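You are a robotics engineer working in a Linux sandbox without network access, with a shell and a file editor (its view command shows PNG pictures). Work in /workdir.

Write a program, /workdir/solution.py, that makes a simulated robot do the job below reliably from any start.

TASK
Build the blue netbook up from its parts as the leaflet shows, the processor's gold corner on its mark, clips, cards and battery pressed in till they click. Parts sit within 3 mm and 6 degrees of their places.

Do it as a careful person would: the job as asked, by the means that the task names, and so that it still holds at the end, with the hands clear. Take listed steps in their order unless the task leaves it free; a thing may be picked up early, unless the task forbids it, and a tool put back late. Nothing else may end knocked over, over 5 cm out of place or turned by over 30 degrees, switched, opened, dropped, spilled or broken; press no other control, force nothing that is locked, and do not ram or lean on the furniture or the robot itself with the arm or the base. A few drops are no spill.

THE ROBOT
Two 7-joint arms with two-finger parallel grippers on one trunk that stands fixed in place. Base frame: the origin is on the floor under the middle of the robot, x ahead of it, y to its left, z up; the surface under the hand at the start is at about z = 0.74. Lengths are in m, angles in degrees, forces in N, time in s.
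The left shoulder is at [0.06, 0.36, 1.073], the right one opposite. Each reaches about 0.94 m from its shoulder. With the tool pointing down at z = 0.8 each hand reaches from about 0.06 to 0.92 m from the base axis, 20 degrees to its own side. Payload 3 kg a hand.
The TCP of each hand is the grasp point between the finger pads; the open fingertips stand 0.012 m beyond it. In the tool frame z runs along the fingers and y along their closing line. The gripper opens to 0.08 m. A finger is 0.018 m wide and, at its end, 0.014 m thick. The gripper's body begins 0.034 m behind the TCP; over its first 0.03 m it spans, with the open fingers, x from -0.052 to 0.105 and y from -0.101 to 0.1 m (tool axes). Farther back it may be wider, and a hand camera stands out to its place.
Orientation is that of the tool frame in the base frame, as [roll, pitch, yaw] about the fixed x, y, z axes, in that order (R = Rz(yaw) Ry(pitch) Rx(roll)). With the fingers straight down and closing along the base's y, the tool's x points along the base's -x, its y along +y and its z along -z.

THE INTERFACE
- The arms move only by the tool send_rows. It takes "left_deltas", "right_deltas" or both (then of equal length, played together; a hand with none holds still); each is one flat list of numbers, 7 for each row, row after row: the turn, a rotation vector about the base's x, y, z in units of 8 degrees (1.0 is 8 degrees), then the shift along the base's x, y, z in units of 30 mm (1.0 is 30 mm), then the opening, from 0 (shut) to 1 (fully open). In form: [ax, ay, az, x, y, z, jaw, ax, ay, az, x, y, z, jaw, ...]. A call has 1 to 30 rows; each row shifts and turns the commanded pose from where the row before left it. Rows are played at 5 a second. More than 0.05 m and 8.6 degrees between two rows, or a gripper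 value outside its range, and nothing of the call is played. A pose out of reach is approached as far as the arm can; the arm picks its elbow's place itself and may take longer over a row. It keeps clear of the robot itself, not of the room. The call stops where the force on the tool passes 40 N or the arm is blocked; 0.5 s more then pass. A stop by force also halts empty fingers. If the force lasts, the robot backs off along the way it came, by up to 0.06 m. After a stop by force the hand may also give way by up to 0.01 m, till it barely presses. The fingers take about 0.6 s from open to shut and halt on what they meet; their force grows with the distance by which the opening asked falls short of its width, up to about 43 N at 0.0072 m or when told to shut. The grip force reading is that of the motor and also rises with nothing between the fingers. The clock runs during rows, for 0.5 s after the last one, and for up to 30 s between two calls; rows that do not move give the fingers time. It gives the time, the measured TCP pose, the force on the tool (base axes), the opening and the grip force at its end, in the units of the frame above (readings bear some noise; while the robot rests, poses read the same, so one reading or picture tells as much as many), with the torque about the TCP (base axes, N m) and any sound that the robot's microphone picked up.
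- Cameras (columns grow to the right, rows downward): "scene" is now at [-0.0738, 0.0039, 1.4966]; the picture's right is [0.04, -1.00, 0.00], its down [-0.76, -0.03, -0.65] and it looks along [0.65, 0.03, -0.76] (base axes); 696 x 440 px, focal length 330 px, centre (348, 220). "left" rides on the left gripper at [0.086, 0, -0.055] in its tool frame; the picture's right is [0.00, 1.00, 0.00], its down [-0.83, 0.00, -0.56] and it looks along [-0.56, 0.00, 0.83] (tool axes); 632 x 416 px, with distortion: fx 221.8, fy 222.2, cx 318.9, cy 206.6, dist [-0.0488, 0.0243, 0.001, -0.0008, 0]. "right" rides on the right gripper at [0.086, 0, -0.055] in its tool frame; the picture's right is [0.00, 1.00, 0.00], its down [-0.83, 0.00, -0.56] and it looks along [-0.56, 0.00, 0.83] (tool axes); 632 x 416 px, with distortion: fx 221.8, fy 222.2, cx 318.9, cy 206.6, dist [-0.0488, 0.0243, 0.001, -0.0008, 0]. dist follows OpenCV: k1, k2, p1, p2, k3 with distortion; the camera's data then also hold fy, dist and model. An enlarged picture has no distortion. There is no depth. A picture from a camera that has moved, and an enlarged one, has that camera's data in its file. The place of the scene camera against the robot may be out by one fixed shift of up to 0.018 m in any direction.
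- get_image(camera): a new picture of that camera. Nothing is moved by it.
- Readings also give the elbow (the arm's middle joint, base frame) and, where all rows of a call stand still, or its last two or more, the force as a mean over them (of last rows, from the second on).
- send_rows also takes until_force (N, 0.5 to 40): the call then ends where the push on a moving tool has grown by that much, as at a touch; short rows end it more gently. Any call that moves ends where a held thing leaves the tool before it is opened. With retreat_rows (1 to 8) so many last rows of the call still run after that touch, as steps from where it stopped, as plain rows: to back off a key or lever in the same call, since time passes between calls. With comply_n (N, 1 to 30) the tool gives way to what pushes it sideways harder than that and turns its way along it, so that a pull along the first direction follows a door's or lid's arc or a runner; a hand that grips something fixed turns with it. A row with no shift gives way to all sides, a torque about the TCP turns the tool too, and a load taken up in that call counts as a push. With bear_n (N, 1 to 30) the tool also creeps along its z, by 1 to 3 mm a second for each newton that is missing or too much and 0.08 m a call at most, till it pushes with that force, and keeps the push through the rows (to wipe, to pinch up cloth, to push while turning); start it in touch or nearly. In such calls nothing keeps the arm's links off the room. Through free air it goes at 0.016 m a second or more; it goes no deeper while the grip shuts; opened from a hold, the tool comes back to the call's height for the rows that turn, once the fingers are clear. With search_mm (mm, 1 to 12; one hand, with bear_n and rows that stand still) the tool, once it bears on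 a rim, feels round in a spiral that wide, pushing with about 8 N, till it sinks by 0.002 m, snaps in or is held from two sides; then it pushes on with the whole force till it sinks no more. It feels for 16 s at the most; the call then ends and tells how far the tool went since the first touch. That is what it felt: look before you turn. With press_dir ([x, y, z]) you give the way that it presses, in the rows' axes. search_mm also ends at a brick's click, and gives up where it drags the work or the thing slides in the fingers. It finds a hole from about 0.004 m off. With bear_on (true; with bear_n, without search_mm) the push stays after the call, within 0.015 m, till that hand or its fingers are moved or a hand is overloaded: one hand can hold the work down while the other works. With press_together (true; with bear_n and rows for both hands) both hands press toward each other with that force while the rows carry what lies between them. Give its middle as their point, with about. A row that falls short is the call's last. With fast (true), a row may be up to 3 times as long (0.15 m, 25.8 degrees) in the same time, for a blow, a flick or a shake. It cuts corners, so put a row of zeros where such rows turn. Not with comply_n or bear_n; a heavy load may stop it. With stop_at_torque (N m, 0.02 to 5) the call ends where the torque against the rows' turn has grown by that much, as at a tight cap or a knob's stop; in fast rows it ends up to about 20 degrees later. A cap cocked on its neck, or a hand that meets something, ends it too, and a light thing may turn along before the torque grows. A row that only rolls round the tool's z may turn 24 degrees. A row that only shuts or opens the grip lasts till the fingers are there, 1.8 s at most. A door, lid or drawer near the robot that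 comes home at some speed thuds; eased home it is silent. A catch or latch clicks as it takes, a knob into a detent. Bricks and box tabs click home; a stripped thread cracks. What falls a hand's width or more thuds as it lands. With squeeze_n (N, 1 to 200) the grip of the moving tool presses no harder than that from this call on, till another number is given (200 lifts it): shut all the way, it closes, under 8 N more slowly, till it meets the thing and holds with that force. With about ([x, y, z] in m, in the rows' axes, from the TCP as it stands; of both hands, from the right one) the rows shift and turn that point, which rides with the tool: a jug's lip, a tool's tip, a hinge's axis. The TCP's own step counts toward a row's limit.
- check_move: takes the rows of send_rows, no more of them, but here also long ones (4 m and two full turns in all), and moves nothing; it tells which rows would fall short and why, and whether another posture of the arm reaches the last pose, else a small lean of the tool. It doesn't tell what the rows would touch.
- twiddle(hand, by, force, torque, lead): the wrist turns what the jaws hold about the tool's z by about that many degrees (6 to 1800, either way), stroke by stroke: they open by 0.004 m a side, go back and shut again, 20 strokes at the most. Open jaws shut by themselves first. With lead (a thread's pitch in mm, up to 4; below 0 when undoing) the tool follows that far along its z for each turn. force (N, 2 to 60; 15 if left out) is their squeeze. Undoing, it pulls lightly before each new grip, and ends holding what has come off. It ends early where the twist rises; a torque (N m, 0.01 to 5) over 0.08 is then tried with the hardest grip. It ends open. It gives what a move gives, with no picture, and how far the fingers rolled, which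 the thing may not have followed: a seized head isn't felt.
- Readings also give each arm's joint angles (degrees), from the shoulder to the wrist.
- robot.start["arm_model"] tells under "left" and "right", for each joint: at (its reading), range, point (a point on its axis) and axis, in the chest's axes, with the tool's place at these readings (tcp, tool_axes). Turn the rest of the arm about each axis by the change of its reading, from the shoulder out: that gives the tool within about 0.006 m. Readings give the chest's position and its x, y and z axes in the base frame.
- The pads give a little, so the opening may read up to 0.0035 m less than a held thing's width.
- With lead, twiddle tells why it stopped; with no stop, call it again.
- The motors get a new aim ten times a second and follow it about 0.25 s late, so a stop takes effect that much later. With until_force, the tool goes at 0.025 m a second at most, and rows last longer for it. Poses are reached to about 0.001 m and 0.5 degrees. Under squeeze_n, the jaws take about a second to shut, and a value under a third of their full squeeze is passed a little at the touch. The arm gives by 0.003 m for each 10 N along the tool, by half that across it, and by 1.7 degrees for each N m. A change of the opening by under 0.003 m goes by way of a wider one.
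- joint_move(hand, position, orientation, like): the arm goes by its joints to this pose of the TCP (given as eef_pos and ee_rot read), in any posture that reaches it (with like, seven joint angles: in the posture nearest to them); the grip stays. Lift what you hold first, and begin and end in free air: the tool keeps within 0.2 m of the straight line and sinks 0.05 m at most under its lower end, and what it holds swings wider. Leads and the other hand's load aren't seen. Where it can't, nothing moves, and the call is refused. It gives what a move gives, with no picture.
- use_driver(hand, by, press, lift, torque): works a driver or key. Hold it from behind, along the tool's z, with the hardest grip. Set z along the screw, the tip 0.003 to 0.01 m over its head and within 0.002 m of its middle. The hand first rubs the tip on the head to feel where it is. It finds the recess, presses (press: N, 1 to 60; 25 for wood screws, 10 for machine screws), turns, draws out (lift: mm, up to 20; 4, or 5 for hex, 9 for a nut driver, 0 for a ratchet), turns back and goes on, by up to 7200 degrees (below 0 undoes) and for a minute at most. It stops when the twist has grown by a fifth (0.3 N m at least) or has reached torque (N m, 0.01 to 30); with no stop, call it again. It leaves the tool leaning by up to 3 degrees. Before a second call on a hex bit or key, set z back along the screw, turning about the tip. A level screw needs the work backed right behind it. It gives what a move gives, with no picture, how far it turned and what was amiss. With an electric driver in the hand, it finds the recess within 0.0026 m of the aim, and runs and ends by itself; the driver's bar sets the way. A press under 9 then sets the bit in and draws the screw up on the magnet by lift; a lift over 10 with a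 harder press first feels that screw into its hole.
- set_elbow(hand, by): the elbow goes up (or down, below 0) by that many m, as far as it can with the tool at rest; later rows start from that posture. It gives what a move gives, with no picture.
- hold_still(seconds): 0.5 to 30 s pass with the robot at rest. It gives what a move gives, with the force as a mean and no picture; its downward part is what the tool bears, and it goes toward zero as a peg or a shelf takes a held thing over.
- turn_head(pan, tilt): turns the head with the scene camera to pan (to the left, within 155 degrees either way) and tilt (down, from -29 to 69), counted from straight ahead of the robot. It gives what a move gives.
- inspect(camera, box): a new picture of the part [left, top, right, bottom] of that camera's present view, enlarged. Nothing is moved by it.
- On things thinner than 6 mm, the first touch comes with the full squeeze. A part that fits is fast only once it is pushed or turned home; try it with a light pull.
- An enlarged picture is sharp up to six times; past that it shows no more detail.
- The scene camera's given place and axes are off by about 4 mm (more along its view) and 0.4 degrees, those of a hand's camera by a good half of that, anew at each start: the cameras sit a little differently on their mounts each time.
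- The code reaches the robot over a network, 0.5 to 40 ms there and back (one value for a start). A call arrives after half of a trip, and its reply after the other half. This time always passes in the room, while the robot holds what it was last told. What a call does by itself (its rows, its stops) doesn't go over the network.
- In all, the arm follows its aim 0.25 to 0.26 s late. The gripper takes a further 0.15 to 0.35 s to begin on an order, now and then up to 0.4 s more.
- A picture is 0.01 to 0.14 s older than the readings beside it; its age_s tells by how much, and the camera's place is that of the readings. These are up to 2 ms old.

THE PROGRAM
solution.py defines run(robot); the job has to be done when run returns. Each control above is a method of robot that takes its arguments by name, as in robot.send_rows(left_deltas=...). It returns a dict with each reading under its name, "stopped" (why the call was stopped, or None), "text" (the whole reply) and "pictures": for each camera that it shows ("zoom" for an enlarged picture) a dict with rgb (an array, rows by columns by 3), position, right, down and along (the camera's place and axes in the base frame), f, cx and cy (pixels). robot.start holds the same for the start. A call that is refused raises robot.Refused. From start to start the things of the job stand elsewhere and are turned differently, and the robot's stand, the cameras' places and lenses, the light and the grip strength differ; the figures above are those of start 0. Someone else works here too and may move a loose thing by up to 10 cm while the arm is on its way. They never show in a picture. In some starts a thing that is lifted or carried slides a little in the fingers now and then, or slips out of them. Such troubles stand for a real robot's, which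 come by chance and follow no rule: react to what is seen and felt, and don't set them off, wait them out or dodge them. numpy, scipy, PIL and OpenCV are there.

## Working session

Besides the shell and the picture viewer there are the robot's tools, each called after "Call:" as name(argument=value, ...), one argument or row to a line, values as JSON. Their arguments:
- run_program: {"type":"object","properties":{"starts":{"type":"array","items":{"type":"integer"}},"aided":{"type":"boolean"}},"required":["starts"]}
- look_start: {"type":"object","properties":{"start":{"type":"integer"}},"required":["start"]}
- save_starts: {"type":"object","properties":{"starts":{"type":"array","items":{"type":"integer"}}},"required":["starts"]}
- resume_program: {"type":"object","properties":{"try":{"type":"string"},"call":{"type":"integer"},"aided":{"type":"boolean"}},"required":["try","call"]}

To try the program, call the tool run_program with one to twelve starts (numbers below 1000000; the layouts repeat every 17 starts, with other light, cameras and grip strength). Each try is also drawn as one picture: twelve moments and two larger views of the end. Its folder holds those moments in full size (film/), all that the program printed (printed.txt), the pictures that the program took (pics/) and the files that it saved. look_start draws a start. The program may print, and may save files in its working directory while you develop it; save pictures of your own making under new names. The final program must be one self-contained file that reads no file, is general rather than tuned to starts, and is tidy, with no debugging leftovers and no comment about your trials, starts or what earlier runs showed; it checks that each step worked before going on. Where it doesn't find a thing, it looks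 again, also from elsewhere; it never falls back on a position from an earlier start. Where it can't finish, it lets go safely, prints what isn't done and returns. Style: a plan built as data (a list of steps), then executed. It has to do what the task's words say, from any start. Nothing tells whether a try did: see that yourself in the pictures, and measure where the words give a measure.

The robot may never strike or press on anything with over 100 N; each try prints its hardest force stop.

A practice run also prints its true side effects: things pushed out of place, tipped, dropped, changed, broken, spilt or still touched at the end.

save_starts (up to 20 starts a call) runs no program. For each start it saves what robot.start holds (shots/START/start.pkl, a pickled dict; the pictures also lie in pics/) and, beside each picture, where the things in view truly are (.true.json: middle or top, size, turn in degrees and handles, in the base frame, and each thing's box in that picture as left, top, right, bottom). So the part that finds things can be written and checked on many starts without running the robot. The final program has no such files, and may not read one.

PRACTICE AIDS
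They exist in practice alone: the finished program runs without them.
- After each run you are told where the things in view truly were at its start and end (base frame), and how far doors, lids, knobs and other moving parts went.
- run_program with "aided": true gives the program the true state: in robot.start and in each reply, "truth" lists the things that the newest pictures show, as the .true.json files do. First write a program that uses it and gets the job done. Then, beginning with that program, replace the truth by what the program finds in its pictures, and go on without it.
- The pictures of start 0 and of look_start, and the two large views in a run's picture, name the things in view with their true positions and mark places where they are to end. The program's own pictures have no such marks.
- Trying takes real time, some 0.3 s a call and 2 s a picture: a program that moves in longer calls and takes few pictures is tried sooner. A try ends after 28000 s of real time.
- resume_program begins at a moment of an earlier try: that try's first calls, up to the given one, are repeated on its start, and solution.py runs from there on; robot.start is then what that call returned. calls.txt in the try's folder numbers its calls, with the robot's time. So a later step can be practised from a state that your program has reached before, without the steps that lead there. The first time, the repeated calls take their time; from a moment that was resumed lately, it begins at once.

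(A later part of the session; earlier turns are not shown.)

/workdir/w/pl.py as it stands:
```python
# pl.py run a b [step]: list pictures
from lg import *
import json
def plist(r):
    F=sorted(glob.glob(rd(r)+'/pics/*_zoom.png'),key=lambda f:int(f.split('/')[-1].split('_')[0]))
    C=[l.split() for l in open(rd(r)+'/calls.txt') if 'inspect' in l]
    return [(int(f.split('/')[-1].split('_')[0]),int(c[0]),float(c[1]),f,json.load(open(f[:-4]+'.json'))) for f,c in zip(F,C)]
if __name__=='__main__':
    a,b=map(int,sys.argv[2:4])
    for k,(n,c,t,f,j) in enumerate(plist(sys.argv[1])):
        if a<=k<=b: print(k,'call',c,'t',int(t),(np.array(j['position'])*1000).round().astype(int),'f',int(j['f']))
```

```bash
cd /workdir && cat src/b_vision.py
```

```text
# ---------------------------------------------------------------- seeing

class View:
    """An undistorted picture with its camera.

    robot: the robot's own bodies that may show in it. backdrop: the bodies on which a part that is sought may lie.
    """

    def __init__(self, picture, given, mount, gain, robot):
        self.given, self.pose, self.robot, self.backdrop = given, given @ mount, robot, ()
        self.focal, self.centre = picture['f'], np.array([picture['cx'], picture['cy']]) - 0.5
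        self.rgb = (picture['rgb'] * gain).astype(np.float32)

    def project(self, points, pose=None):
        local = apply(inv(self.pose if pose is None else pose), points)
        return self.centre + self.focal * local[..., :2] / np.maximum(local[..., 2:], 1)

    def rays(self, pixels):
        return np.c_[(pixels - self.centre) / self.focal, np.ones(len(pixels))] @ self.pose[:3, :3].T

    def margin(self, pixels):
        """How far inside the picture the pixels lie."""
        return np.minimum(pixels, np.array(self.rgb.shape[1::-1]) - 1 - pixels).min(-1)

    def holds(self, pixels, margin=0):
        return self.margin(pixels) >= margin

    def pixel_size(self, point):
        return apply(inv(self.pose), point)[2] / self.focal

    def sample(self, pixels, blur=0.0):
        image = cv2.GaussianBlur(self.rgb, (0, 0), blur) if blur > 0.3 else self.rgb
        return cv2.remap(image, pixels.astype(np.float32), None, cv2.INTER_LINEAR, borderMode=cv2.BORDER_REPLICATE)


class Edges:
    """The edges of a posed shape that a view should show, and the colour step expected at each."""

    def __init__(self, shape, pose, view, others):
        bodies, eye = [(shape, pose), *others, *view.robot], view.pose[:3, 3]
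        world = apply(pose, shape.points)
        keep = np.flatnonzero(view.holds(view.project(world), 4))
        rays = world[keep] - eye
        keep = keep[(1 - cast(bodies, eye, rays)[0]) * norm(rays, axis=1) < 0.4]
        pixels = view.project(world[keep])
        along = view.project(apply(pose, shape.points[keep] + 0.1 * shape.tangents[keep])) - pixels
        normals = along[:, ::-1] * [1, -1] / (norm(along, axis=1, keepdims=True) + 1e-9)
        before, after = (cast(bodies, eye, view.rays(pixels + s * 1.2 * normals), view.backdrop)[1] for s in (-1, 1))
        clear = norm(after - before, axis=1) > 45
        self.view, self.points, self.normals = view, shape.points[keep][clear], normals[clear]
        self.before, self.after = before[clear], after[clear]
        step = self.after - self.before
        light = step.mean(1, keepdims=True)
        # Shadows change the lightness, so it counts for less where the hue changes too.
        telling = step - light * np.interp(norm(step - light, axis=1, keepdims=True), (15, 45), (0, 0.75))
        self.steps = telling / norm(telling, axis=1, keepdims=True)
        self.contrast = (step * self.steps).sum(1)
        self.found = self.weights = None

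    def across(self, pose, camera=None):
        """Each edge point's place in the picture, measured across its edge."""
        return (self.view.project(apply(pose, self.points), camera) * self.normals).sum(1)

    def profiles(self, pose, reach):
        """The strength of the expected colour step, and its merit, every half pixel across each edge."""
        offsets = np.arange(-2 * reach - 8, 2 * reach + 9) / 2
        pixels = self.view.project(apply(pose, self.points))
        strips = self.view.sample(pixels[:, None] + offsets[:, None] * self.normals[:, None], 0.6)
        rise = gaussian_filter1d(np.einsum('nkc,nc->nk', strips, self.steps), 1.5, axis=1, order=1)
        strength = (9 * rise / self.contrast[:, None])[:, 8:-8]
        unlike = ((strips[:, 4:-12] - self.before[:, None]) ** 2 + (strips[:, 12:-4] - self.after[:, None]) ** 2)
        return strength, np.clip(strength, 0, 0.6) * (0.15 + 0.85 / (1 + unlike.sum(-1) / 70 ** 2))

    def measure(self, pose, reach):
        """Find each edge in the picture, up to reach pixels from where the pose puts it."""
        strength, merit = self.profiles(pose, reach)
        offsets = np.arange(1 - 2 * reach, 2 * reach) / 2
        left, middle, right = strength[:, :-2], strength[:, 1:-1], strength[:, 2:]
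        merit = merit[:, 1:-1] * (middle > left) * (middle >= right) * np.exp(-(offsets / reach) ** 2)
        best = np.arange(len(merit)), merit.argmax(1)
        shift = (right - left)[best] / np.maximum(4 * (2 * middle - left - right)[best], 1e-6)
        self.found = self.across(pose) + offsets[best[1]] + np.clip(shift, -0.5, 0.5)
        self.weights = np.clip((middle[best] - 0.1) / 0.3, 0, 1) * (merit[best] > 0)

    def misses(self, pose, camera=None):
        return self.across(pose, camera) - self.found


def search(edges, posed):
    """The change of pose, in units of its spread, under which most edges fall on their colour steps."""
    rates = np.vstack([np.array([e.across(posed(d)) - e.across(posed(-d)) for d in np.eye(6) / 2]).T for e in edges])
    reach = int(np.clip(3 * norm(rates, axis=1).max(), 3, 80))
    merit = np.vstack([e.profiles(posed(np.zeros(6)), reach)[1] for e in edges])
    some = slice(None, None, len(rates) // 300 + 1)
    random, best = np.random.default_rng(0), np.zeros((1, 6))
    for width in (1.2, 0.6, 0.3, 0.15, 0.07):
        table = gaussian_filter1d(merit[some], max(1, reach * width / 16), axis=1)
        trials = np.repeat(best, 3000 // len(best), 0) + width * random.standard_normal((3000, 6))
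        columns = np.clip(np.rint(2 * (rates[some] @ trials.T + reach)), 0, 4 * reach).astype(int)
        score = np.take_along_axis(table, columns, 1).mean(0) * (1 - 0.004 * (trials ** 2).sum(1))
        best = trials[np.argsort(-score)[:30]]
    return best[0]


def fit(shape, pose, views, spread, others=(), pivot=None):
    """Fit a shape's edges to pictures. spread: how far it may be shifted along and turned about a pivot's axes.

    Returns the pose and the share of the visible edges that the pictures bear out.
    """
    pivot = pose @ at(*shape.middle) if pivot is None else pivot
    pixel, local = min(view.pixel_size(pivot[:3, 3]) for view in views), inv(pivot) @ pose

    def posed(change):
        return pivot @ twist(change * spread) @ local

    def residuals(change):
        misses = np.concatenate([e.misses(posed(change)) for e in edges])
        robust = np.sign(misses) * np.sqrt(weights * np.log1p((misses / 0.7) ** 2))
        return np.r_[robust * np.sqrt(15 / (weights.sum() + 15)) / (0.4 + 0.1 / pixel), change]

    change = np.zeros(6)
    for reach in (None, 4, 3, 2):
        if reach in (None, 4):
            edges = [Edges(shape, posed(change), view, others) for view in views]
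            edges = [e for e in edges if len(e.points) > 8]
        if not edges:
            return pose, 0.0
        if reach is None:
            change = search(edges, posed)
            continue
        for e in edges:
            e.measure(posed(change), reach)
        weights = np.concatenate([e.weights for e in edges])
        change = least_squares(residuals, change, method='lm', max_nfev=60).x
    agreeing = weights * (np.abs(np.concatenate([e.misses(posed(change)) for e in edges])) < 1 + 0.25 / pixel)
    return posed(change), agreeing.sum() / max(len(agreeing), 30)


def tones(rgb):
    """Lightness and two colour differences."""
    mix = np.float32([[0.33, 0.34, 0.33], [0.9, -0.9, 0], [0.45, 0.45, -0.9]])
    return rgb.astype(np.float32) @ mix.T


def evidence(shape, pose, views, others):
    """How much better, from -1 to 1, the colours in the pictures are explained with a posed shape than without it."""
    steps, gains = np.linspace(-1.1, 1.1, 36) * shape.radius, []
    for view in views:
        eye, around = view.pose[:3, 3], [*others, *view.robot]
        points = apply(rigid(apply(pose, shape.middle), view.pose[:3, :3]), level_grid(steps, steps, 0))
        pixels, rays = view.project(points), (points - eye).reshape(-1, 3)
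        (near, own), (far, behind) = cast([(shape, pose)], eye, rays), cast(around, eye, rays)
        seen, shown = view.sample(pixels).reshape(-1, 3), (near < far) & view.holds(pixels).ravel()
        a, b = (np.minimum(norm(tones(seen - colour) * [0.5, 1, 1], axis=1) / 50, 1) for colour in (behind, own))
        gains += list(np.nan_to_num(a - b)[shown])
    return sum(gains) / max(len(gains), 150 * len(views))


def top_view(views, plane, scale):
    """What the pictures show on a level grid of points, and what their backdrop would show there."""
    seen, behind = (np.tile(np.float32(GROUND), plane.shape[:2] + (1,)) for _ in range(2))
    pixels = [view.project(plane) for view in views]
    margins = np.array([view.margin(p) for view, p in zip(views, pixels)])
    for view, p, margin in zip(views, pixels, margins):
        best, eye = (margin > 0) & (margin == margins.max(0)), view.pose[:3, 3]
        if best.any():
            seen[best] = view.sample(p, 0.4 * scale / view.pixel_size(plane[best].mean(0)))[best]
            behind[best] = cast(view.backdrop, eye, plane[best] - eye)[1]
    return tones(seen - GROUND), cv2.GaussianBlur(tones(np.nan_to_num(behind - GROUND)), (0, 0), 0.7)


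def candidates(shape, views, rest, centre, half, scale, yaws, count):
    """The poses, lying flat at height rest, where the shape's top best explains what the backdrop doesn't."""
    size = int(shape.radius / scale) + 4
    xs, ys = (np.arange(-h - size * scale, h + size * scale, scale) + c for c, h in zip(centre, half))
    plane = level_grid(xs, ys, rest + shape.high[2] * 0.7)
    seen, behind = top_view(views, plane, scale)
    news = seen - behind
    correlate = partial(cv2.matchTemplate, method=cv2.TM_CCORR)

    fine = (np.arange(3 * (2 * size + 1)) - 3 * size - 1) * scale / 3
    depth, colour = shape.cast(ZENITH, level_grid(fine, fine, 0).reshape(-1, 3) + shape.middle - ZENITH)
    drawn = np.c_[tones(np.nan_to_num(colour - GROUND)), np.isfinite(depth)]
    drawn = np.float32(drawn).reshape(len(fine), len(fine), 4)
    mixed, square = np.dstack([news, -(behind * news).sum(-1)]), np.dstack([-2 * behind, (behind ** 2).sum(-1)])
    energy, best, best_yaw = (news ** 2).sum(-1), -1.0, 0.0
    for yaw in yaws:
        spin = cv2.getRotationMatrix2D((3 * size + 1,) * 2, -yaw, 1)
        small = cv2.resize(cv2.warpAffine(drawn, spin, drawn.shape[:2]), (2 * size + 1,) * 2,
                           interpolation=cv2.INTER_AREA)
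        mask = np.maximum(small[..., 3], 0.6 * cv2.dilate(small[..., 3], np.ones((5, 5))))
        pattern = cv2.GaussianBlur(small, (0, 0), 0.5)
        weighted = pattern * mask[..., None]
        light, own_light = correlate(news[..., 0], mask), weighted[..., 0].sum()
        own = (weighted * pattern)[..., :3].sum()
        if behind.any():
            own_light = own_light - correlate(behind[..., 0], weighted[..., 3])
            own = own + correlate(square, weighted * pattern[..., 3:])
        discount = 0.91 / mask.sum()
        shared = correlate(mixed, weighted) - discount * light * own_light
        score = 2 * shared / (correlate(energy, mask) + own - discount * (light ** 2 + own_light ** 2))
        best, best_yaw = np.maximum(score, best), np.where(score > best, yaw, best_yaw)
    found = []
    for _ in range(count):
        row, column = np.unravel_index(best.argmax(), best.shape)
        pose = at(xs[column + size], ys[row + size], rest, best_yaw[row, column]) @ at(*-shape.middle[:2])
        found.append((pose, best[row, column]))
        cv2.circle(best, (int(column), int(row)), int(min(shape.high[:2] - shape.low[:2]) * 0.8 / scale), -1, -1)
    return found


def calibrate(views, chassis):
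    """How a hand camera truly sits on its mount, from several pictures of the chassis.

    Returns the mount's correction, the chassis' pose and the typical miss in pixels.
    """
    shape, p = SHAPES['chassis'], np.zeros(9)

    def misses(p):
        pose = chassis @ at(p[6], p[7], 0, p[8])
        return np.concatenate([e.weights * e.misses(pose, e.view.given @ twist(p)) for e in edges])

    for spread in ((5, 5, 3, 0.2, 0.2, 1), (1.5, 1.5, 1, 0.1, 0.1, 0.4)):
        edges = []
        for view in views:
            pose, share = fit(shape, chassis @ at(p[6], p[7], 0, p[8]), [view], spread)
            if share > 0.5:
                edges.append(Edges(shape, pose, view, ()))
                edges[-1].measure(pose, 2)
                edges[-1].weights *= np.abs(edges[-1].misses(pose)) < 1
        if len(edges) < 3:
            return np.eye(4), chassis, np.inf
        p = least_squares(lambda p: np.r_[misses(p) * 0.1, p[:3] / 3, p[3:6] / 0.2], p, method='lm').x
        for view in views:
            view.pose = view.given @ twist(p)
    return twist(p), chassis @ at(p[6], p[7], 0, p[8]), np.sqrt(np.mean(misses(p) ** 2))


def relief(first, second, origin, normal):
    """The points that stand out from a plane, from two pictures taken side by side along it."""
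    eye, base = first.pose[:3, 3], second.pose[:3, 3] - first.pose[:3, 3]
    across = np.cross(normal, base) / norm(base)
    frame, scale = rigid(origin, np.c_[np.cross(across, normal), across, normal]), 1.5
    steps = np.arange(-650, 650, scale)
    plane = apply(frame, level_grid(steps, steps, 0))
    pixels = [view.project(plane) for view in (first, second)]
    grey = [np.uint8(np.clip(view.sample(p).mean(-1) * 0.8, 0, 255)) for view, p in zip((first, second), pixels)]
    matcher = cv2.StereoSGBM_create(-8, 80, 7, 300, 2500, 1, 31, 15, 200, 1)
    shift = matcher.compute(*grey) / 16
    columns, rows = np.meshgrid(*[np.arange(len(steps), dtype=np.float32)] * 2)
    a = np.float32(grey[0])
    b = cv2.remap(np.float32(grey[1]), columns - np.float32(shift), rows, cv2.INTER_LINEAR)
    a, b = (cv2.Sobel(cv2.GaussianBlur(image, (0, 0), 1), -1, 1, 0) / 8 for image in (a, b))
    aa, bb, ab = (cv2.blur(image, (7, 7)) for image in (a * a, b * b, a * b))
    sure = (shift > -8) & (np.abs(a) > 2.5) & (2 * ab > 0.9 * (aa + bb))
    sure &= first.holds(pixels[0], 8) & (pixels[0][..., 1] < 255) & second.holds(pixels[1], 8)
    rise = shift[sure] * scale / (norm(base) + shift[sure] * scale)
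    return plane[sure] + (eye - plane[sure]) * rise[:, None]


def clutter(views):
    """The places on the table that none of the pictures shows bare."""
    grid = level_grid(range(300, 1000, 6), range(-560, 560, 6), TABLE)
    bare = np.zeros(grid.shape[:2], bool)
    for view in views:
        pixels = view.project(grid)
        tone = tones(view.sample(pixels, 2) - GROUND)
        bare |= view.holds(pixels) & (np.abs(tone[..., 0] + 10) < 35) & (norm(tone[..., 1:], axis=-1) < 11)
    return grid[~bare]
```

```bash
cd /workdir && cat src/c_arm.py src/d_plan.py src/z_debug.py w/inject.py w/t30.py w/real.py
```

```text
# ---------------------------------------------------------------- the arms

FINGERTIPS = rigid([0, 0, 12.3], np.diag([-1.0, 1, -1]))
# The boxes that the gripper's body and camera take up: x from, x to, half y, underside.
HAND_BODY = ((-36, 36, 107, 42), (0, 60, 50, 42), (-111, 0, 20, 48), (-95, 95, 95, 105))


class Setback(Exception):
    """Something went otherwise than planned."""


def finger_boxes(opening):
    return (-9.7, 9.7, opening / 2 + 14.5, 0), (-12, 12, opening / 2 + 28, 24)


def intrusion(hand, boxes, points):
    """How far the points, or the table, stand up into a hand's boxes (x from, x to, half y, underside)."""
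    x, y, z = apply(inv(hand), points).T
    lowest = apply(hand, [(a, b, low) for *ends, half, low in boxes for a in ends for b in (-half, half)])[:, 2].min()
    return max(TABLE - lowest, *(z[(x > x0) & (x < x1) & (np.abs(y) < half)].max(initial=-np.inf) - low
                                 for x0, x1, half, low in boxes))


class Arm:
    """One arm. Its pose is that of the fingertips: z up along the fingers, y along their closing line.

    sounds: the list, shared by both arms, of the latches heard to take (snap) and to let go (pop).
    load: the part in the fingers. held: its pose in the hand. girth: the opening at which it was gripped.
    """

    def __init__(self, robot, side, sounds):
        self.robot, self.side, self.sounds, self.sign = robot, side, sounds, 1 if side == 'left' else -1
        self.shoulder = np.array([60, 360 * self.sign, 1073])
        self.load, self.held, self.girth = None, None, 0
        self.read(robot.start)
        self.lens = robot.start['pictures'][side]
        u, _, v = np.linalg.svd(np.stack([self.lens[axis] for axis in ('right', 'down', 'along')], 1))
        self.camera = inv(self.pose) @ rigid(np.array(self.lens['position']) * 1000, u @ v)
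        self.mount, self.gain, self.opening, self.parked = np.eye(4), np.ones(3), 0, False

    def read(self, reply):
        rotation = Rotation.from_euler('xyz', reply[self.side + '_ee_rot'], degrees=True).as_matrix()
        self.pose = rigid(np.array(reply[self.side + '_eef_pos']) * 1000, rotation) @ FINGERTIPS
        self.width = reply[self.side + '_width'] * 1000
        self.force = np.array(reply[self.side + '_contact_force'])
        self.elbow = np.array(reply[self.side + '_elbow']) * 1000
        self.sounds += re.findall('snap|pop', str(reply.get('heard')))
        self.steady = False
        if self.load:
            self.load.pose = self.pose @ self.held
            if self.width < self.girth - 4:
                fallen, self.load = self.load, None
                fallen.pose, fallen.astray = at(*fallen.pose[:2, 3], TABLE, yaw_of(fallen.pose)), True
                raise Setback(f'the {fallen.name} slipped out of the fingers')

    def azimuth(self, point):
        return np.degrees(np.arctan2(point[1] - self.shoulder[1], point[0] - self.shoulder[0]))

    def roll(self, pose):
        """How far the wrist's last joint is from the middle of its range."""
        return wrap(yaw_of(pose) - self.azimuth(pose[:3, 3]) + 45 * self.sign)

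    def strain(self, pose):
        """0 for a pose that is easily reached, more near the arm's limits, infinite beyond them."""
        reach = (self.shoulder - pose[:3, 3]) @ pose[:3, :3] - [0, 0, 219]
        stretch, roll = np.hypot(norm(reach[:2]) - 88, reach[2]), abs(self.roll(pose))
        if stretch > 710 or roll > 152:
            return np.inf
        return max(0, stretch - 670) / 20 + max(0, roll - 130) / 20

    def line(self, start, goal, step=45):
        """Poses from start to goal, a row apart, that turn the way the wrist can."""
        yaws = [self.roll(p) + self.azimuth(p[:3, 3]) - 45 * self.sign for p in (start, goal)]
        a, b = (np.r_[p[:3, 3], turn_of(p[:3, :3] @ turn([0, 0, -yaw])), yaw] for p, yaw in zip((start, goal), yaws))
        count = int(np.ceil(max(norm((b - a)[:3]) / step, norm((b - a)[3:]) / 7.5, 1) - 1e-6))
        return [rigid(p[:3], turn(p[3:6]) @ turn([0, 0, p[6]])) for p in np.linspace(a, b, count + 1)[1:]]

    def send(self, path, **options):
        """Play a path from where the hand stands. Returns whether something in its way stopped it."""
        tools = [pose @ inv(FINGERTIPS) for pose in (self.pose, *path)]
        rows = [[*turn_of(b[:3, :3] @ a[:3, :3].T) / 8, *(b - a)[:3, 3] / 30, min(self.opening / 80, 1)]
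                for a, b in zip(tools, tools[1:])]
        for first in range(0, len(rows), 30):
            deltas = np.round(rows[first:first + 30], 6).ravel().tolist()
            reply = self.robot.send_rows(**{self.side + '_deltas': deltas}, **options)
            self.read(reply)
            if reply['stopped']:
                return 'left the tool' not in reply['stopped']
        return False

    def move(self, goal, step=45, **options):
        return self.send(self.line(self.pose, goal, step), **options)

    def misses(self, goal):
        miss = inv(goal) @ self.pose
        return norm(miss[:3, 3]) > 8 or norm(turn_of(miss[:3, :3])) > 3

    def square(self):
        """Bring the elbow back over the arm if it has swung out, since the joints' ranges run out there."""
        if abs((self.elbow - self.shoulder) @ turn([0, 0, self.azimuth(self.pose[:3, 3])])[:, 1]) > 110:
            self.read(self.robot.set_elbow(hand=self.side, by=0.2))

    def swing(self, goal):
        """Go through free air by the joints, and end with the elbow over the arm."""
        tool = goal @ inv(FINGERTIPS)
        like = [-self.sign * self.azimuth(goal[:3, 3]), 0, 0, 140, 0, 50, self.sign * self.roll(goal) - 45]
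        self.read(self.robot.joint_move(
            hand=self.side, position=(tool[:3, 3] / 1000).tolist(), like=[float(angle) for angle in like],
            orientation=Rotation.from_matrix(tool[:3, :3]).as_euler('xyz', degrees=True).tolist()))

    def lift(self, height, step=5):
        self.move(raised(self.pose, height), step)

    def lower(self, depth, force=3):
        """Go slowly straight down, till a touch at the farthest. Returns whether there was one."""
        return self.move(raised(self.pose, -max(1, round(depth))), 1, until_force=force)

    def settle(self, goal):
        """Correct the pose, in the whole millimetres and half degrees that the arm takes."""
        for _ in range(3):
            shift, spin = (goal - self.pose)[:3, 3], turn_of(goal[:3, :3] @ self.pose[:3, :3].T)
            shift, spin = np.rint(shift) * (np.abs(shift) > 0.55), np.rint(2 * spin) / 2 * (np.abs(spin) > 0.3)
            if not (shift[:2].any() or spin.any()):
                break
            self.move(rigid(self.pose[:3, 3] + shift, turn(spin) @ self.pose[:3, :3]), 5)
        if norm((goal - self.pose)[:3, 3]) > 2.5:
            raise Setback("the hand doesn't get there")

    def jaws(self, opening, **options):
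        self.opening = opening
        self.send([self.pose], **options)

    def release(self, opening=None):
        """Open just enough to leave what is held, and draw back."""
        self.load = None
        self.jaws(opening or self.width + 3.6)
        self.send(self.line(self.pose, raised(self.pose, 9), 3) + [raised(self.pose, 20), raised(self.pose, 35)])

    def picture(self, points=None, box=(0, 0, 632, 416)):
        """A view from the hand's camera, enlarged so that it just holds the points, or else to a box."""
        if not self.steady:
            self.read(self.robot.hold_still(seconds=0.5))
            self.steady = True
        if points is not None:
            size = np.array(self.lens['rgb'].shape[1::-1])
            local = apply(inv(self.pose @ self.camera @ self.mount), points)
            pixels = self.lens['f'] * local[:, :2] / np.maximum(local[:, 2:], 10) + [self.lens['cx'], self.lens['cy']]
            low, high = np.clip(pixels.min(0) - 8, 0, size), np.clip(pixels.max(0) + 8, 0, size)
            half = size / 2 * max(0.2, ((high - low) / size).max())
            middle = np.clip((low + high) / 2, half, size - half)
            box = np.r_[middle - half, middle + half]
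        zoom = self.robot.inspect(camera=self.side, box=[int(v) for v in np.rint(box)])['pictures']['zoom']
        fingers = [(FINGER, self.pose @ at(yaw=yaw) @ at(y=self.width / 2)) for yaw in (0, 180)]
        return View(zoom, self.pose @ self.camera, self.mount, self.gain, [(PALM, self.pose), *fingers])

    def stance(self, eye, yaw, pitch=0):
        """The hand's pose that puts its camera at eye."""
        return rigid(eye, turn([0, 0, yaw]) @ turn([0, pitch, 0])) @ at(*-self.camera[:3, 3])

    def facing(self, point, distance, yaw, slant, pitch=0):
        """The hand's pose from which the camera sees a point at that slant from the vertical."""
        yaw += self.azimuth(point)
        return self.stance(point + turn([0, 0, yaw]) @ turn([0, -slant, 0]) @ [0, 0, distance], yaw, pitch)


# ---------------------------------------------------------------- the job

@dataclass(frozen=True)
class Kind:
    """What is known of a sort of part.

    grips: where the fingertips go (x, y, z), the yaw of their closing line from the part's y, and the width there.
    top: where to press on it. rest: how high it is laid out.
    twins: in how many turns it looks much the same. turns: in how many it fits.
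    perches: it stays on its seat only once it has clicked.
    """
    grips: tuple = ()
    top: tuple = ()
    rest: float = 0
    twins: int = 2
    turns: int = 1
    perches: bool = False


ROUND = 24  # the turns that are tried for a round part
KINDS = {
    'chassis': Kind(),
    'main board': Kind(((0, 0, 7.4, 90, 55.6), (0, 0, -1, 0, 56)), (0, 0, 5.4), rest=TRAY),
    'processor': Kind(((0, 0, 1.2, 0, 30), (0, 0, 1.2, 90, 30)), (0, 0, 3.4), rest=TRAY, twins=4),
    'fan': Kind(((0, 2, 4, 90, 52), (0, -4.2, 5, 90, 52), (0, 0, 4, 0, 50)), (0, 0, 10), twins=8),
    'heat sink': Kind(((0, 68, 1, 90, 9), (0, 50, 1, 90, 9), (0, 32, 1, 90, 9)), (0, 6, 4.2), rest=6, twins=1),
    'clip': Kind(((0, 0, 1, 0, 12),), (0, 0, 5.6), twins=1, turns=ROUND, perches=True),
    'memory module': Kind(((0, 0, 0.3, 0, 30), (0, 0, 0.3, 90, 68)), (0, 0, 3.6), rest=TRAY),
    'wireless card': Kind(((0, 0, 0.3, 0, 22), (0, 0, 0.3, 90, 30)), (0, 0, 3.6), rest=TRAY),
    'storage card': Kind(((0, 0, 0.3, 0, 22), (0, 0, 0.3, 90, 42)), (0, 0, 3.6), rest=TRAY),
    'clock cell': Kind(((0, 0, 0.8, 0, 20),), (0, 0, 3.2), rest=TRAY, twins=1, turns=ROUND),
    'USB board': Kind(((-3.5, 0, 3.7, 90, 15.2), (-2, 0, 0.3, 0, 26)), (-2, 0, 6.9), rest=TRAY),
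    'speaker': Kind(((0, 0, 4.5, 0, 22), (0, 0, 5, 90, 30)), (0, 0, 10), twins=1, turns=2),
    'battery': Kind(((0, 0, 5, 0, 42), (-25, 0, 5, 0, 42)), (0, 0, 10.4)),
}


@dataclass(frozen=True)
class Step:
    """One part to put in. seat: its place in its base. rim: how far over that its pins or guides begin."""
    part: str
    base: str
    seat: tuple
    rim: float
    click: bool = False


PLAN = [
    Step('main board', 'chassis', (0, -10, 11.6), 6.4),
    Step('processor', 'main board', (0, 0, 3.6), 1.8),
    Step('fan', 'chassis', (-40, 46.9, 10), 7.8),
    Step('fan', 'chassis', (40, 46.9, 10), 7.8),
    Step('heat sink', 'main board', (0, 0, 7.1), 6.1),
    Step('clip', 'main board', (-26, 0, 8.7), 4.5, click=True),
    Step('clip', 'main board', (26, 0, 8.7), 4.5, click=True),
    Step('memory module', 'main board', (-70, 6, 4), 2.6, click=True),
    Step('memory module', 'main board', (70, 6, 4), 2.6, click=True),
    Step('wireless card', 'chassis', (101, 35, 20), 2.6, click=True),
    Step('storage card', 'chassis', (101, 66, 20), 2.6, click=True),
    Step('clock cell', 'chassis', (-102, 34, 18), 2.2),
    Step('USB board', 'chassis', (-103, 64, 17), 6.2),
    Step('speaker', 'chassis', (-105, -66, 10), 7.8),
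    Step('speaker', 'chassis', (105, -66, 10), 7.8),
    Step('battery', 'chassis', (0, -64, 10), 4.5, click=True),
]


# ---------------------------------------------------------------- DEV ONLY
import pickle, time, traceback, sys
np.set_printoptions(suppress=True, precision=2, linewidth=250)
LOG, NOTES, FITS = [], [], []
def six(T): return np.r_[T[:3, 3], turn_of(T[:3, :3])]
def note(*a):
    NOTES.append('%4d %4.0f ' % (len(LOG), next((l['reply']['time_s'] for l in LOG[::-1] if 'time_s' in l['reply']), 0)) + ' '.join('%.2f' % x if isinstance(x, float) else str(x) for x in a))
class Spy:
    def __init__(s, robot): s._r = robot; s.start = robot.start; s.Refused = robot.Refused
    def __getattr__(s, name):
        def call(**k):
            r = getattr(s._r, name)(**k)
            LOG.append(dict(name=name, args=k, reply={a: b for a, b in r.items() if a != 'pictures'}))
            return r
        return call
_view_init, _fit, _run = View.__init__, fit, run
def _vi(self, picture, given, mount, gain, robot):
    _view_init(self, picture, given, mount, gain, robot); self.call = len(LOG); self.gain = gain
View.__init__ = _vi
def fit(shape, pose, views, spread, others=(), pivot=None):
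    r = _fit(shape, pose, views, spread, others, pivot); nm = {id(v): k for k, v in SHAPES.items()}
    FITS.append(dict(call=len(LOG), note=len(NOTES), by=sys._getframe(1).f_code.co_name, name=nm.get(id(shape), 'chassis'), start=pose, pose=r[0], share=r[1], spread=spread, pivot=pivot, others=[(nm.get(id(s)), p) for s, p in others],
                     views=[dict(call=v.call, pose=v.pose, given=v.given, gain=v.gain, robot=[p for _, p in v.robot]) for v in views]))
    return r
def run(robot):
    t0 = time.time()
    try: _run(Spy(robot))
    except Exception: NOTES.append(traceback.format_exc()); print(traceback.format_exc()[-600:])
    finally:
        open('notes.txt', 'w').write('\n'.join(NOTES) + '\n'); pickle.dump(dict(log=LOG, fits=FITS), open('log.pkl', 'wb'))
        print('real %.0f cpu %.0f calls %d' % (time.time() - t0, time.process_time(), len(LOG)))
_advance, T0 = Builder.advance, time.time()
def _adv(self, *a):
    if time.time() - T0 > 5400: raise RuntimeError('dev time limit')
    return _advance(self, *a)
Builder.advance = _adv
# DEV: let go of a carried part now and then
_rng = np.random.default_rng(int(time.time() * 1000) % 100000); DROP_RATE = 0.25
_send = Arm.send
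def _dropping(self, path, **options):
    if self.load and not options and len(path) > 4 and sys._getframe(1).f_code.co_name == 'cross' and norm((path[-1] - self.pose)[:2, 3]) > 60 and _rng.random() < DROP_RATE:
        k = int(len(path) * _rng.uniform(0.3, 1) ** 0.6); load, self.load = self.load, None
        tools = [p @ inv(FINGERTIPS) for p in (self.pose, *path[:k + 1])]
        rows = [[*turn_of(b[:3, :3] @ a[:3, :3].T) / 8, *(b - a)[:3, 3] / 30, 0] for a, b in zip(tools, tools[1:])]
        for r in rows[-3:]: r[6] = min(1, (self.width + 8) / 80)
        for first in range(0, len(rows), 30): self.read(self.robot.send_rows(**{self.side + '_deltas': np.round(rows[first:first + 30], 6).ravel().tolist()}))
        note('INJECT', load.name, self.pose[:3, 3].round()); self.load = load; self.opening = 0
        _send(self, [self.pose]); return _send(self, [self.pose] * 3)
    return _send(self, path, **options)
Arm.send = _dropping
from real import *
def tumble(name,pose,views,others,tilts):
    shape=SHAPES[name]; out=[]; about=at(*apply(pose,shape.middle))
    for tilt,n in tilts:
      for k in range(n):
        for tw in range(min(2,KINDS[name].twins)):
          p=about@twist([0,0,0,*turn([0,0,yaw_of(pose)+360*k/n])[:,0]*tilt])@inv(about)@pose@at(yaw=180*tw)
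          for sp in ((4,4,14,8),(1,1,5,3)): p,s=fit(shape,p,views,doubt(name,*sp),others)
          out.append((s,evidence(shape,p,views,others),p,tilt,k))
    return sorted(out,key=lambda o:-o[0]-o[1])
if __name__=='__main__':
  ims=[]
  for name,V,B,ks,g in (('clip',V38,B38,(101,103),at(582,69,758)),('storage card',V39,B39a,(164,166),at(441,-62,763,-170)),('storage card',V39,B39b,(168,169),at(430,-130,749,-145)),('storage card',V39,B39b,(204,205),at(430,-130,749,-145))):
    vs=[V(k) for k in ks]; t=time.time()
    if ks[0]==164:
        f=detect(name,SHAPES[name],[V(162),V(163)],(440,-60),(135,135),3,B); g=f[0].pose; print([(round(x.merit,2),x.middle.round()) for x in f])
    R=tumble(name,g,vs,B,((0,1),(35,6),(70,6),(110,6),(180,1))); print(name,ks,'%.1fs'%(time.time()-t))
    for s,e,p,tl,k in R[:5]: print('  %.2f %.2f'%(s,e),apply(p,SHAPES[name].middle).round(),p[:3,2].round(2),round(tilt_of(p)),'from',tl,k)
    ims+=[cv2.resize(overlay(v,[(SHAPES[name],R[0][2])],B),None,fx=.55,fy=.55,interpolation=cv2.INTER_NEAREST) if 0 else overlay(v,[(SHAPES[name],R[0][2])],B,1.6,25)[:300,:330] for v in vs]
  grid('a',ims,4)
# views from the pictures of a final run; mount and gain from a dev run of the same start
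from dev import *
from pl import plist
from lg import L
import re
def note(*a): pass
def setup(run,devrun,side):
    D=L(devrun); P=plist(run)
    for f in D['fits'][::-1]:
        v=f['views'][0]; l=D['log'][v['call']-1]
        if l['args'].get('camera')==side: break
    mount=inv(v['given'])@v['pose']; hand=inv(v['given'])@v['robot'][0]
    def view(k):
        p=load(P[k][3][:-4]); j=P[k][4]; u,_,vt=np.linalg.svd(np.stack([j[a] for a in('right','down','along')],1)); G=rigid(np.array(j['position'])*1000,u@vt); H=G@hand
        return View(p,G,mount,v['gain'],[(PALM,H)]+[(FINGER,H@at(yaw=a)@at(y=7)) for a in(0,180)])
    return view
def built(ch,n):
    out=[(SHAPES['chassis'],ch)]; B={'chassis':ch,'main board':ch@at(*PLAN[0].seat)}
    return out+[(SHAPES[s.part],B[s.base]@at(*s.seat)) for s in PLAN[:n]]
def chassis(views,guess,n):
    for sp in(8,2): guess,s=fit(SHAPES['chassis'],guess,views,doubt('chassis',sp,FIXED,FIXED,sp/3),built(guess,n)[1:])
    return built(guess,n)
V38=setup('022_38','023_38','right'); V39=setup('022_39','023_39','right')
B38=chassis([V38(102),V38(104)],at(589,101,740,-90),6); B39a=chassis([V39(165),V39(167)],at(503,40,740,-163),10); B39b=chassis([V39(209),V39(211)],at(496,10,740,-157),10)
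```

```bash
cd /workdir && cp -r src old/src5 && cat w/ed.py w/dev.py w/t31.py w/t33.py w/lg.py | head -150; cd w; grep -h ' examine' ../runs/02[13]_*/notes.txt | awk '{for(i=1;i<=NF;i++) if($i=="left"||$i=="right"){print $(i+1); break}}' | sort -n | awk '{a[NR]=$1} END{for(p=0;p<=20;p++) printf "%s ", a[int(1+p*(NR-1)/20)]; print NR}'
```

```text
def sub(f,a,b,n=1):
    p='/workdir/src/'+f; s=open(p).read(); assert s.count(a)==n,(f,a,s.count(a)); open(p,'w').write(s.replace(a,b))
def between(f,a,b,new):
    p='/workdir/src/'+f; s=open(p).read(); i=s.index(a); j=s.index(b,i) if b else len(s); open(p,'w').write(s[:i]+new+s[j:])
import sys,glob,time
import numpy as np
np.set_printoptions(suppress=True,precision=2,linewidth=200)
for f in sorted(glob.glob('/workdir/src/[a-y]_*.py')): exec(compile(open(f).read(),f,'exec'))
from data import survey,truth,grid,load
NAMES={'chassis':'chassis','main board':'main board','processor':'processor','fan':'fan','heat sink':'heat sink','clip':'clip','memory module':'memory','wireless card':'wireless','storage card':'storage','clock cell':'cell','USB board':'usb','speaker':'speaker','battery':'battery'}
RESTS={'chassis':0,'main board':11,'processor':11,'fan':0,'heat sink':8,'clip':0,'memory module':11,'wireless card':11,'storage card':11,'clock cell':11,'USB board':11,'speaker':0,'battery':0}
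def overlay(view,items,others=(),zoom=1,crop=None):
    im=np.clip(view.rgb,0,255).astype(np.uint8)
    im=cv2.resize(im,None,fx=zoom,fy=zoom,interpolation=cv2.INTER_CUBIC); allp=[]
    for shape,pose in items:
        e=Edges(shape,pose,view,others)
        if not len(e.points): continue
        e.measure(pose,2); m=e.misses(pose); px=view.project(apply(pose,e.points)); allp.append(px)
        for p,w,mm in zip(px,e.weights,m):
            q=((p+.5)*zoom-.5).round().astype(int)
            cv2.circle(im,tuple(map(int,q)),1 if zoom>1.5 else 0,(0,255,0) if w>.5 and abs(mm)<1 else (255,255,0) if w>.5 else (255,0,255),-1)
    if crop and allp:
        p=np.vstack(allp)*zoom; a=np.maximum(p.min(0)-crop,0).astype(int); b=(p.max(0)+crop).astype(int); im=im[a[1]:b[1],a[0]:b[0]]
    return im
def six(T): return np.r_[T[:3,3],turn_of(T[:3,:3])]
NOM=rigid([85.6,0,-54.4],turn([0,-34.25,0])@np.array([[0,-1,0],[1,0,0],[0,0,1.]]))
TIPS=rigid([0,0,12.3],np.diag([-1.,1,-1]))
def gain_of(p):
    v=hv(p); g=np.stack(np.meshgrid(np.arange(330,800,10),np.arange(-400,400,10),[740]),-1).reshape(1,-1,3); px=v.project(g)
    return np.array(GROUND)/np.median(v.sample(px)[v.holds(px)],0)
def hv(p,gain=1,mount=np.eye(4),w=0,eef=True):
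    H=p['tool']@TIPS
    return View(p,p['tool']@NOM,mount,gain,[(FINGER,H@at(0,0,0,a)@at(0,w/2)) for a in (0,180)])
def refine(name,obs,solids,minn=25,thr=0.25,reach=4):
    """obs: (view,pose,others). per edge segment: outward and z displacement"""
    shape=SHAPES[name]; seg=[]; spacing=np.clip(shape.radius/35,0.6,2.5); info={}
    for si,(top,bottom,col) in enumerate(solids):
        for li,loop in enumerate((top,bottom) if top[0,2]-bottom[0,2]>0.5 else (top,)):
            for k,(a,b) in enumerate(zip(loop,np.roll(loop,1,axis=0))):
                n=max(1,round(norm(b-a)/spacing)); o=np.cross(b-a,[0,0,1]); o/=norm(o); o*=np.sign(o@((a+b)/2-loop.mean(0)))
                key=(si,li,int(round(np.degrees(np.arctan2(o[1],o[0]))/90))%4); seg+=[(key,o)]*n; info.setdefault(key,[]).append((a+b)/2)
    tree=cKDTree(np.c_[shape.points,shape.tangents]); rows={}; cols={}
    for view,pose,others in obs:
        e=Edges(shape,pose,view,others)
        if len(e.points)<5: continue
        e.measure(pose,reach); m=-e.misses(pose); P=e.points.copy(); base=e.across(pose)
        idx=cKDTree(shape.points).query(P)[1]; O=np.array([seg[i][1] for i in idx])
        e.points=P+O*.1; jo=(e.across(pose)-base)*10; e.points=P+[0,0,.1]; jz=(e.across(pose)-base)*10; e.points=P
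        sc=1/view.pixel_size(apply(pose,shape.middle))
        for i,w,a,b,c in zip(idx,e.weights,jo,jz,m): rows.setdefault(seg[i][0],[]).append((w,a/sc,b/sc,c/sc))
    for key in sorted(rows):
        r=np.array(rows[key]); ok=r[:,0]>.5
        if len(r)<minn: continue
        c=np.mean(info[key],0); tag='%2d %s %s at %s n=%d ok=%.2f'%(key[0],'tb'[key[1]],['+X','+Y','-X','-Y'][key[2]],np.round(c,1),len(r),ok.mean())
        if ok.sum()<10: print(tag); continue
        A,b=r[ok,1:3],r[ok,3]
        s=least_squares(lambda p:np.r_[A@p-b,p[1]*.04*np.sqrt(len(b))],[0,0],loss='soft_l1',f_scale=.15)
        if np.abs(s.x).max()>thr or ok.mean()<.6: print(tag,'out %.2f up %.2f rms %.2f'%(*s.x,np.median(np.abs(s.fun))))
def colours(name,obs):
    shape=SHAPES[name]; acc={}
    for view,pose,others in obs:
        g=np.stack(np.meshgrid(np.arange(0,632,3.),np.arange(0,415,3.)),-1).reshape(-1,2); B=[(shape,pose),*others,*view.robot]
        cs=[cast(B,view.pose[:3,3],view.rays(g+d))[1] for d in ((0,0),(2,0),(-2,0),(0,2),(0,-2))]
        same=np.all([np.abs(c-cs[0]).sum(1)<1 for c in cs],0); px=view.rgb[g[:,1].astype(int),g[:,0].astype(int)]
        for c in np.unique(cs[0][same],axis=0):
            k=same&(cs[0]==c).all(1)
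            if k.sum()>5: acc.setdefault(tuple(c.round().astype(int).tolist()),[]).append(np.median(px[k],0))
    for c,v in acc.items(): print('   colour',c,len(v),np.median(v,0).round(),'+-',np.std(v,0).round())
from t30 import *
def lie(shape,spin):
    P=twist([0,0,0,*spin]); return raised(P,-apply(P,shape.points)[:,2].min())
for name,V,B,ks,c,true in (('clip',V38,B38,(105,106),(579,75),(583,70)),('storage card',V39,B39b,(170,171),(430,-110),(430,-130)),('storage card',V39,B39b,(206,207),(430,-110),(430,-130)),('storage card',V39,B39a,(162,163),(440,-60),(432,-60))):
    vs=[V(k) for k in ks]; S=SHAPES[name]; print(name,ks)
    if ks[0]==170: B=chassis(vs,B[0][1],10)
    for spin in ((0,0,0),(180,0,0),(75,0,0),(-75,0,0),(0,75,0))[:3 if name=='clip' else 5]:
        t=time.time(); F=detect(name,S,vs,c,(60,60),2,B,lie(S,spin))
        print('  ',spin,'%.0fs'%(time.time()-t),' | '.join('%s%.2f+%.2f e%.2f t%d'%('*' if norm(f.middle[:2]-true)<7 else '',f.score,f.merit-f.score,evidence(S,f.pose,vs,B),tilt_of(f.pose)) for f in F[:4]))
from drop import *
R=pickle.load(open('drops.pkl','rb'))
def job(i):
    out=[]
    for b,n,t,goal in stages(i):
        if t.name in('main board','heat sink','battery'): continue
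        p0=t.pose
        for k,P in enumerate([r[2] for r in R if r[:2]==(i,n)]):
            if tilt_of(P)<8 and (k>3 or P[2,3]<742): continue
            t.pose=P; miss=inv(goal)@P; t0=time.time()
            if norm(miss[:2,3])<6 and tilt_of(P)<15 and (KINDS[t.name].turns==ROUND or norm(turn_of(miss[:3,:3]))<15): res='seat'
            elif tilt_of(P)<60 and b.picks(t,P): res='pick'
            else:
                r=b.righting(t); res='NONE' if not r else 'pinch' if r[0].grip[3] is not None else 'thick'
            out.append((i,n,k,res,bool(b.chassis.covers(t.middle)),tilt_of(P),P,(r[0].gap,tilt_of(r[1]),tilt_of(r[1]@r[0].hand),apply(r[1],t.shape.points)[:,2].min()-740) if res in('pinch','thick') else None,time.time()-t0))
        t.pose=p0
    return out
if __name__=='__main__':
    with mp.Pool(2) as pool: O=sum(pool.map(job,[0,2,4,6]),[])
    pickle.dump(O,open('o33.pkl','wb'))
    for ins in (True,False):
      for a,c in ((0,8),(8,25),(25,60),(60,120),(120,181)):
        S=[o for o in O if o[4]==ins and a<=o[5]<c]; V=[o[7] for o in S if o[7]]
        print('in' if ins else 'out',a,c,dict(Counter(o[3] for o in S)),np.median(V,0).round() if V else '',dict(Counter(PLAN[o[1]].part[:4] for o in S if o[3]=='NONE')))
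    print(max(o[-1] for o in O))
import pickle,sys,glob,numpy as np
np.set_printoptions(suppress=True,precision=2,linewidth=250)
def rd(r): return glob.glob(f'/workdir/runs/{r}')[0] if glob.glob(f'/workdir/runs/{r}') else glob.glob(f'/workdir/runs/{r.replace("_","_start")}')[0]
def L(r): return pickle.load(open(rd(r)+'/log.pkl','rb'))
def pics(r):
    D=L(r); F=sorted(glob.glob(rd(r)+'/pics/*_zoom.png'),key=lambda f:int(f.split('/')[-1].split('_')[0])); calls=[i+1 for i,l in enumerate(D['log']) if l['name']=='inspect']
    return D,dict(zip(calls,F))
0.00 0.65 0.71 0.75 0.77 0.80 0.82 0.84 0.85 0.86 0.87 0.88 0.88 0.89 0.90 0.91 0.92 0.94 0.95 0.96 1.00 365
```

```bash
cd /workdir/w && python3 pl.py 022_38 98 118; python3 pl.py 022_39 160 180; grep -h -B1 -A3 'seek' ../runs/02[13]_*/notes.txt | grep -E 'seek|examine|SETB' | cut -c1-150 | head -70
```

```text
98 call 330 t 486 [670  53 841] f 1091
99 call 333 t 489 [668  53 827] f 216
100 call 334 t 489 [668  53 827] f 1083
101 call 341 t 500 [642  47 901] f 950
102 call 342 t 500 [642  47 901] f 276
103 call 345 t 504 [531  27 901] f 1059
104 call 346 t 504 [531  27 901] f 272
105 call 349 t 509 [ 592    0 1025] f 388
106 call 352 t 514 [ 506   88 1026] f 390
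107 call 355 t 522 [554 131 897] f 997
108 call 356 t 522 [554 131 897] f 290
109 call 359 t 527 [535  23 900] f 910
110 call 360 t 527 [535  23 900] f 271
111 call 363 t 532 [ 595   -4 1022] f 390
112 call 366 t 536 [ 509   83 1020] f 388
113 call 369 t 547 [554 132 900] f 998
114 call 370 t 547 [554 132 900] f 290
115 call 373 t 551 [535  22 899] f 902
116 call 374 t 551 [535  22 899] f 271
117 call 380 t 562 [ 493  100 1090] f 216
118 call 383 t 568 [ 619  198 1091] f 230
160 call 542 t 774 [ 514 -211  902] f 848
161 call 546 t 780 [ 588 -266  851] f 919
162 call 556 t 794 [ 365   -3 1012] f 351
163 call 559 t 799 [ 401 -128 1013] f 362
164 call 562 t 821 [ 474 -121  914] f 848
165 call 563 t 821 [ 474 -121  914] f 282
166 call 566 t 826 [360 -79 915] f 769
167 call 567 t 826 [360 -79 915] f 366
168 call 577 t 848 [ 494 -160  915] f 782
169 call 580 t 853 [ 373 -165  914] f 714
170 call 583 t 857 [ 435 -199 1036] f 385
171 call 586 t 862 [ 357  -98 1035] f 363
172 call 589 t 879 [378   0 914] f 1093
173 call 590 t 879 [378   0 914] f 364
174 call 593 t 884 [ 359 -117  913] f 696
175 call 594 t 884 [ 359 -117  913] f 368
176 call 597 t 889 [ 409   52 1091] f 216
177 call 600 t 894 [ 521  -55 1090] f 217
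178 call 603 t 905 [ 478 -142  912] f 713
179 call 604 t 905 [ 478 -142  912] f 295
180 call 607 t 909 [ 359 -157  914] f 756
  90  150 SETBACK the hand met something on its way
  96  157   seek main board 1.44 [ 764.  -87.  748.    2.    2. -100.]
 102  187  examine main board right 0.86 [ 764.42  -87.27    8.25    2.08    2.16 -100.09] 2.63
 292  448 SETBACK the heat sink slipped out of the fingers
 299  457   seek heat sink 1.78 [ 517.  289.  743.    4.   -5. -106.]
 305  476  examine heat sink left 0.80 [ 516.69  289.56    3.54    4.24   -5.28 -105.85] 5.85
 314  488 SETBACK the heat sink slipped out of the fingers
 321  497   seek heat sink 1.76 [ 516.  289.  744.    3.   -5. -105.]
 327  514  examine heat sink left 0.80 [ 516.23  289.24    3.31    4.11   -5.33 -105.2 ] 5.82
 677 1007  examine USB board left 0.48 [447.11 125.23  17.97  -0.27   0.6    0.76] 0.66
 683 1017   seek USB board 1.33 [448. 125. 757.   0.  -0.   1.]
 691 1038  examine USB board left 0.61 [447.18 125.33  17.    -1.01   0.09   0.66] 1.01
 257  402 SETBACK the heat sink slipped out of the fingers
 263  410   seek heat sink 1.82 [396.  60. 743.  14.  -6. -79.]
 269  424  examine heat sink left 0.76 [395.89  60.06   4.76  13.27  -5.28 -79.1 ] 13.17
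 722 1048   seek chassis 1.59 [564.  13. 740.  -0.   0. -88.]
 775 1138  examine speaker right 0.88 [ 872.92 -246.75    0.06   -0.04   -0.25   64.02] 0.24
 290  433  examine clip right 0.00 [ 762.09 -142.09   -0.77   -0.     -0.     -0.  ] 0.00
 296  441   seek clip 1.90 [ 727. -221.  742.   -2.   -3.   -0.]
 302  452  examine clip right 0.90 [ 727.38 -221.33   -0.25    0.9    -1.65    0.02] 1.88
 227  343  examine fan left 0.00 [ 731.42  285.09    0.     -0.     -0.   -117.71] 0.00
 233  353   seek fan 1.69 [ 694.  210.  740.    0.   -0. -136.]
 239  391  examine fan left 0.87 [ 694.22  210.23   -0.03    0.08    0.22 -135.58] 0.18
 688  978 SETBACK the clock cell slipped out of the fingers
 694  984   seek clock cell 1.94 [ 709. -164.  735.    2.    3.   -0.]
 700  996  examine clock cell right 0.84 [ 704.14 -161.32    0.08    1.55    1.57   -0.02] 2.21
 820 1155 SETBACK the speaker slipped out of the fingers
 830 1172   seek speaker 1.54 [575. 104. 750.   0.  -1.  89.]
 838 1189  examine speaker left 0.90 [575.48 104.65  10.48   0.05  -0.22  88.86] 0.20
 676  954  examine speaker right 0.00 [ 824.29 -254.58   -0.77   -0.19    0.16   84.16] 0.22
 682  963   seek speaker 1.73 [ 778. -184.  741.   -1.   -0.   84.]
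 688  982  examine speaker right 0.94 [ 777.95 -183.9    -0.1    -0.09    0.17   84.37] 0.17
 768 1088  examine battery left 0.47 [586.03 509.41   7.27   4.25  -3.42 -89.72] 4.92
 774 1097   seek battery 1.12 [598. 513. 745.  -1.   1. -90.]
 780 1119  examine battery left 0.38 [606.58 512.53   5.92   1.59  -0.3  -89.81] 1.46
 786 1128   seek battery 1.13 [598. 513. 746.   1.  -1. -90.]
 792 1149  examine battery left 0.39 [597.7  512.66   5.92   1.1    0.42 -89.64] 1.06
 792 1149 SETBACK the battery isn't where it was
 799 1161   seek chassis 1.55 [558. -44. 740.  -0.   0.  28.]
 855 1252  examine battery left 0.76 [813.76 175.39  -0.31   0.1   -0.16 -90.13] 0.17
 405  552 SETBACK the memory module slipped out of the fingers
 411  560   seek memory module 1.53 [ 508. -271.  747.   23.  -16.  -72.]
 417  580  examine memory module right 0.86 [ 507.77 -270.74    5.77   19.88  -14.45  -72.03] 22.96
 501  706  examine wireless card right 0.13 [ 595.55 -271.2    11.49   -1.74   -2.59   94.21] 2.78
 507  713   seek wireless card 1.85 [ 599. -257.  751.   -1.   -0.  -86.]
 514  732  examine wireless card right 0.94 [ 599.46 -256.69   10.92   -0.3     1.24  -85.95] 1.16
 565  804  examine storage card right 0.20 [ 587.24 -182.78   15.46   -1.94   -2.27   94.24] 2.66
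 571  813   seek storage card 1.86 [ 593. -169.  751.   -0.    1.  -86.]
 577  835  examine storage card right 0.79 [ 593.16 -168.34   11.27   -1.6     1.51  -85.89] 2.00
 630  902  examine clock cell right 0.02 [ 647.04 -220.53   12.42   -0.82   -0.95   -0.  ] 1.25
 636  910   seek clock cell 1.97 [ 654. -215.  753.   -6.    5.   -0.]
 642  924  examine clock cell right 0.76 [ 653.82 -214.79   11.52   -2.89    1.61    0.04] 3.31
 681  969  examine USB board right 0.14 [ 645.95 -284.44   15.27    7.19   -2.94   94.16] 6.92
 687  977   seek USB board 1.75 [ 657. -272.  751.    1.    0.  -86.]
 693  995  examine USB board right 0.78 [ 657.48 -272.09   11.05   -0.11    0.16  -86.59] 0.18
 745 1085   seek chassis 1.64 [557. 111. 740.  -0.   0. -96.]
 798 1166  examine speaker right 0.90 [749.02  -4.43  -0.62   0.27  -0.4   -6.05] 0.48
```

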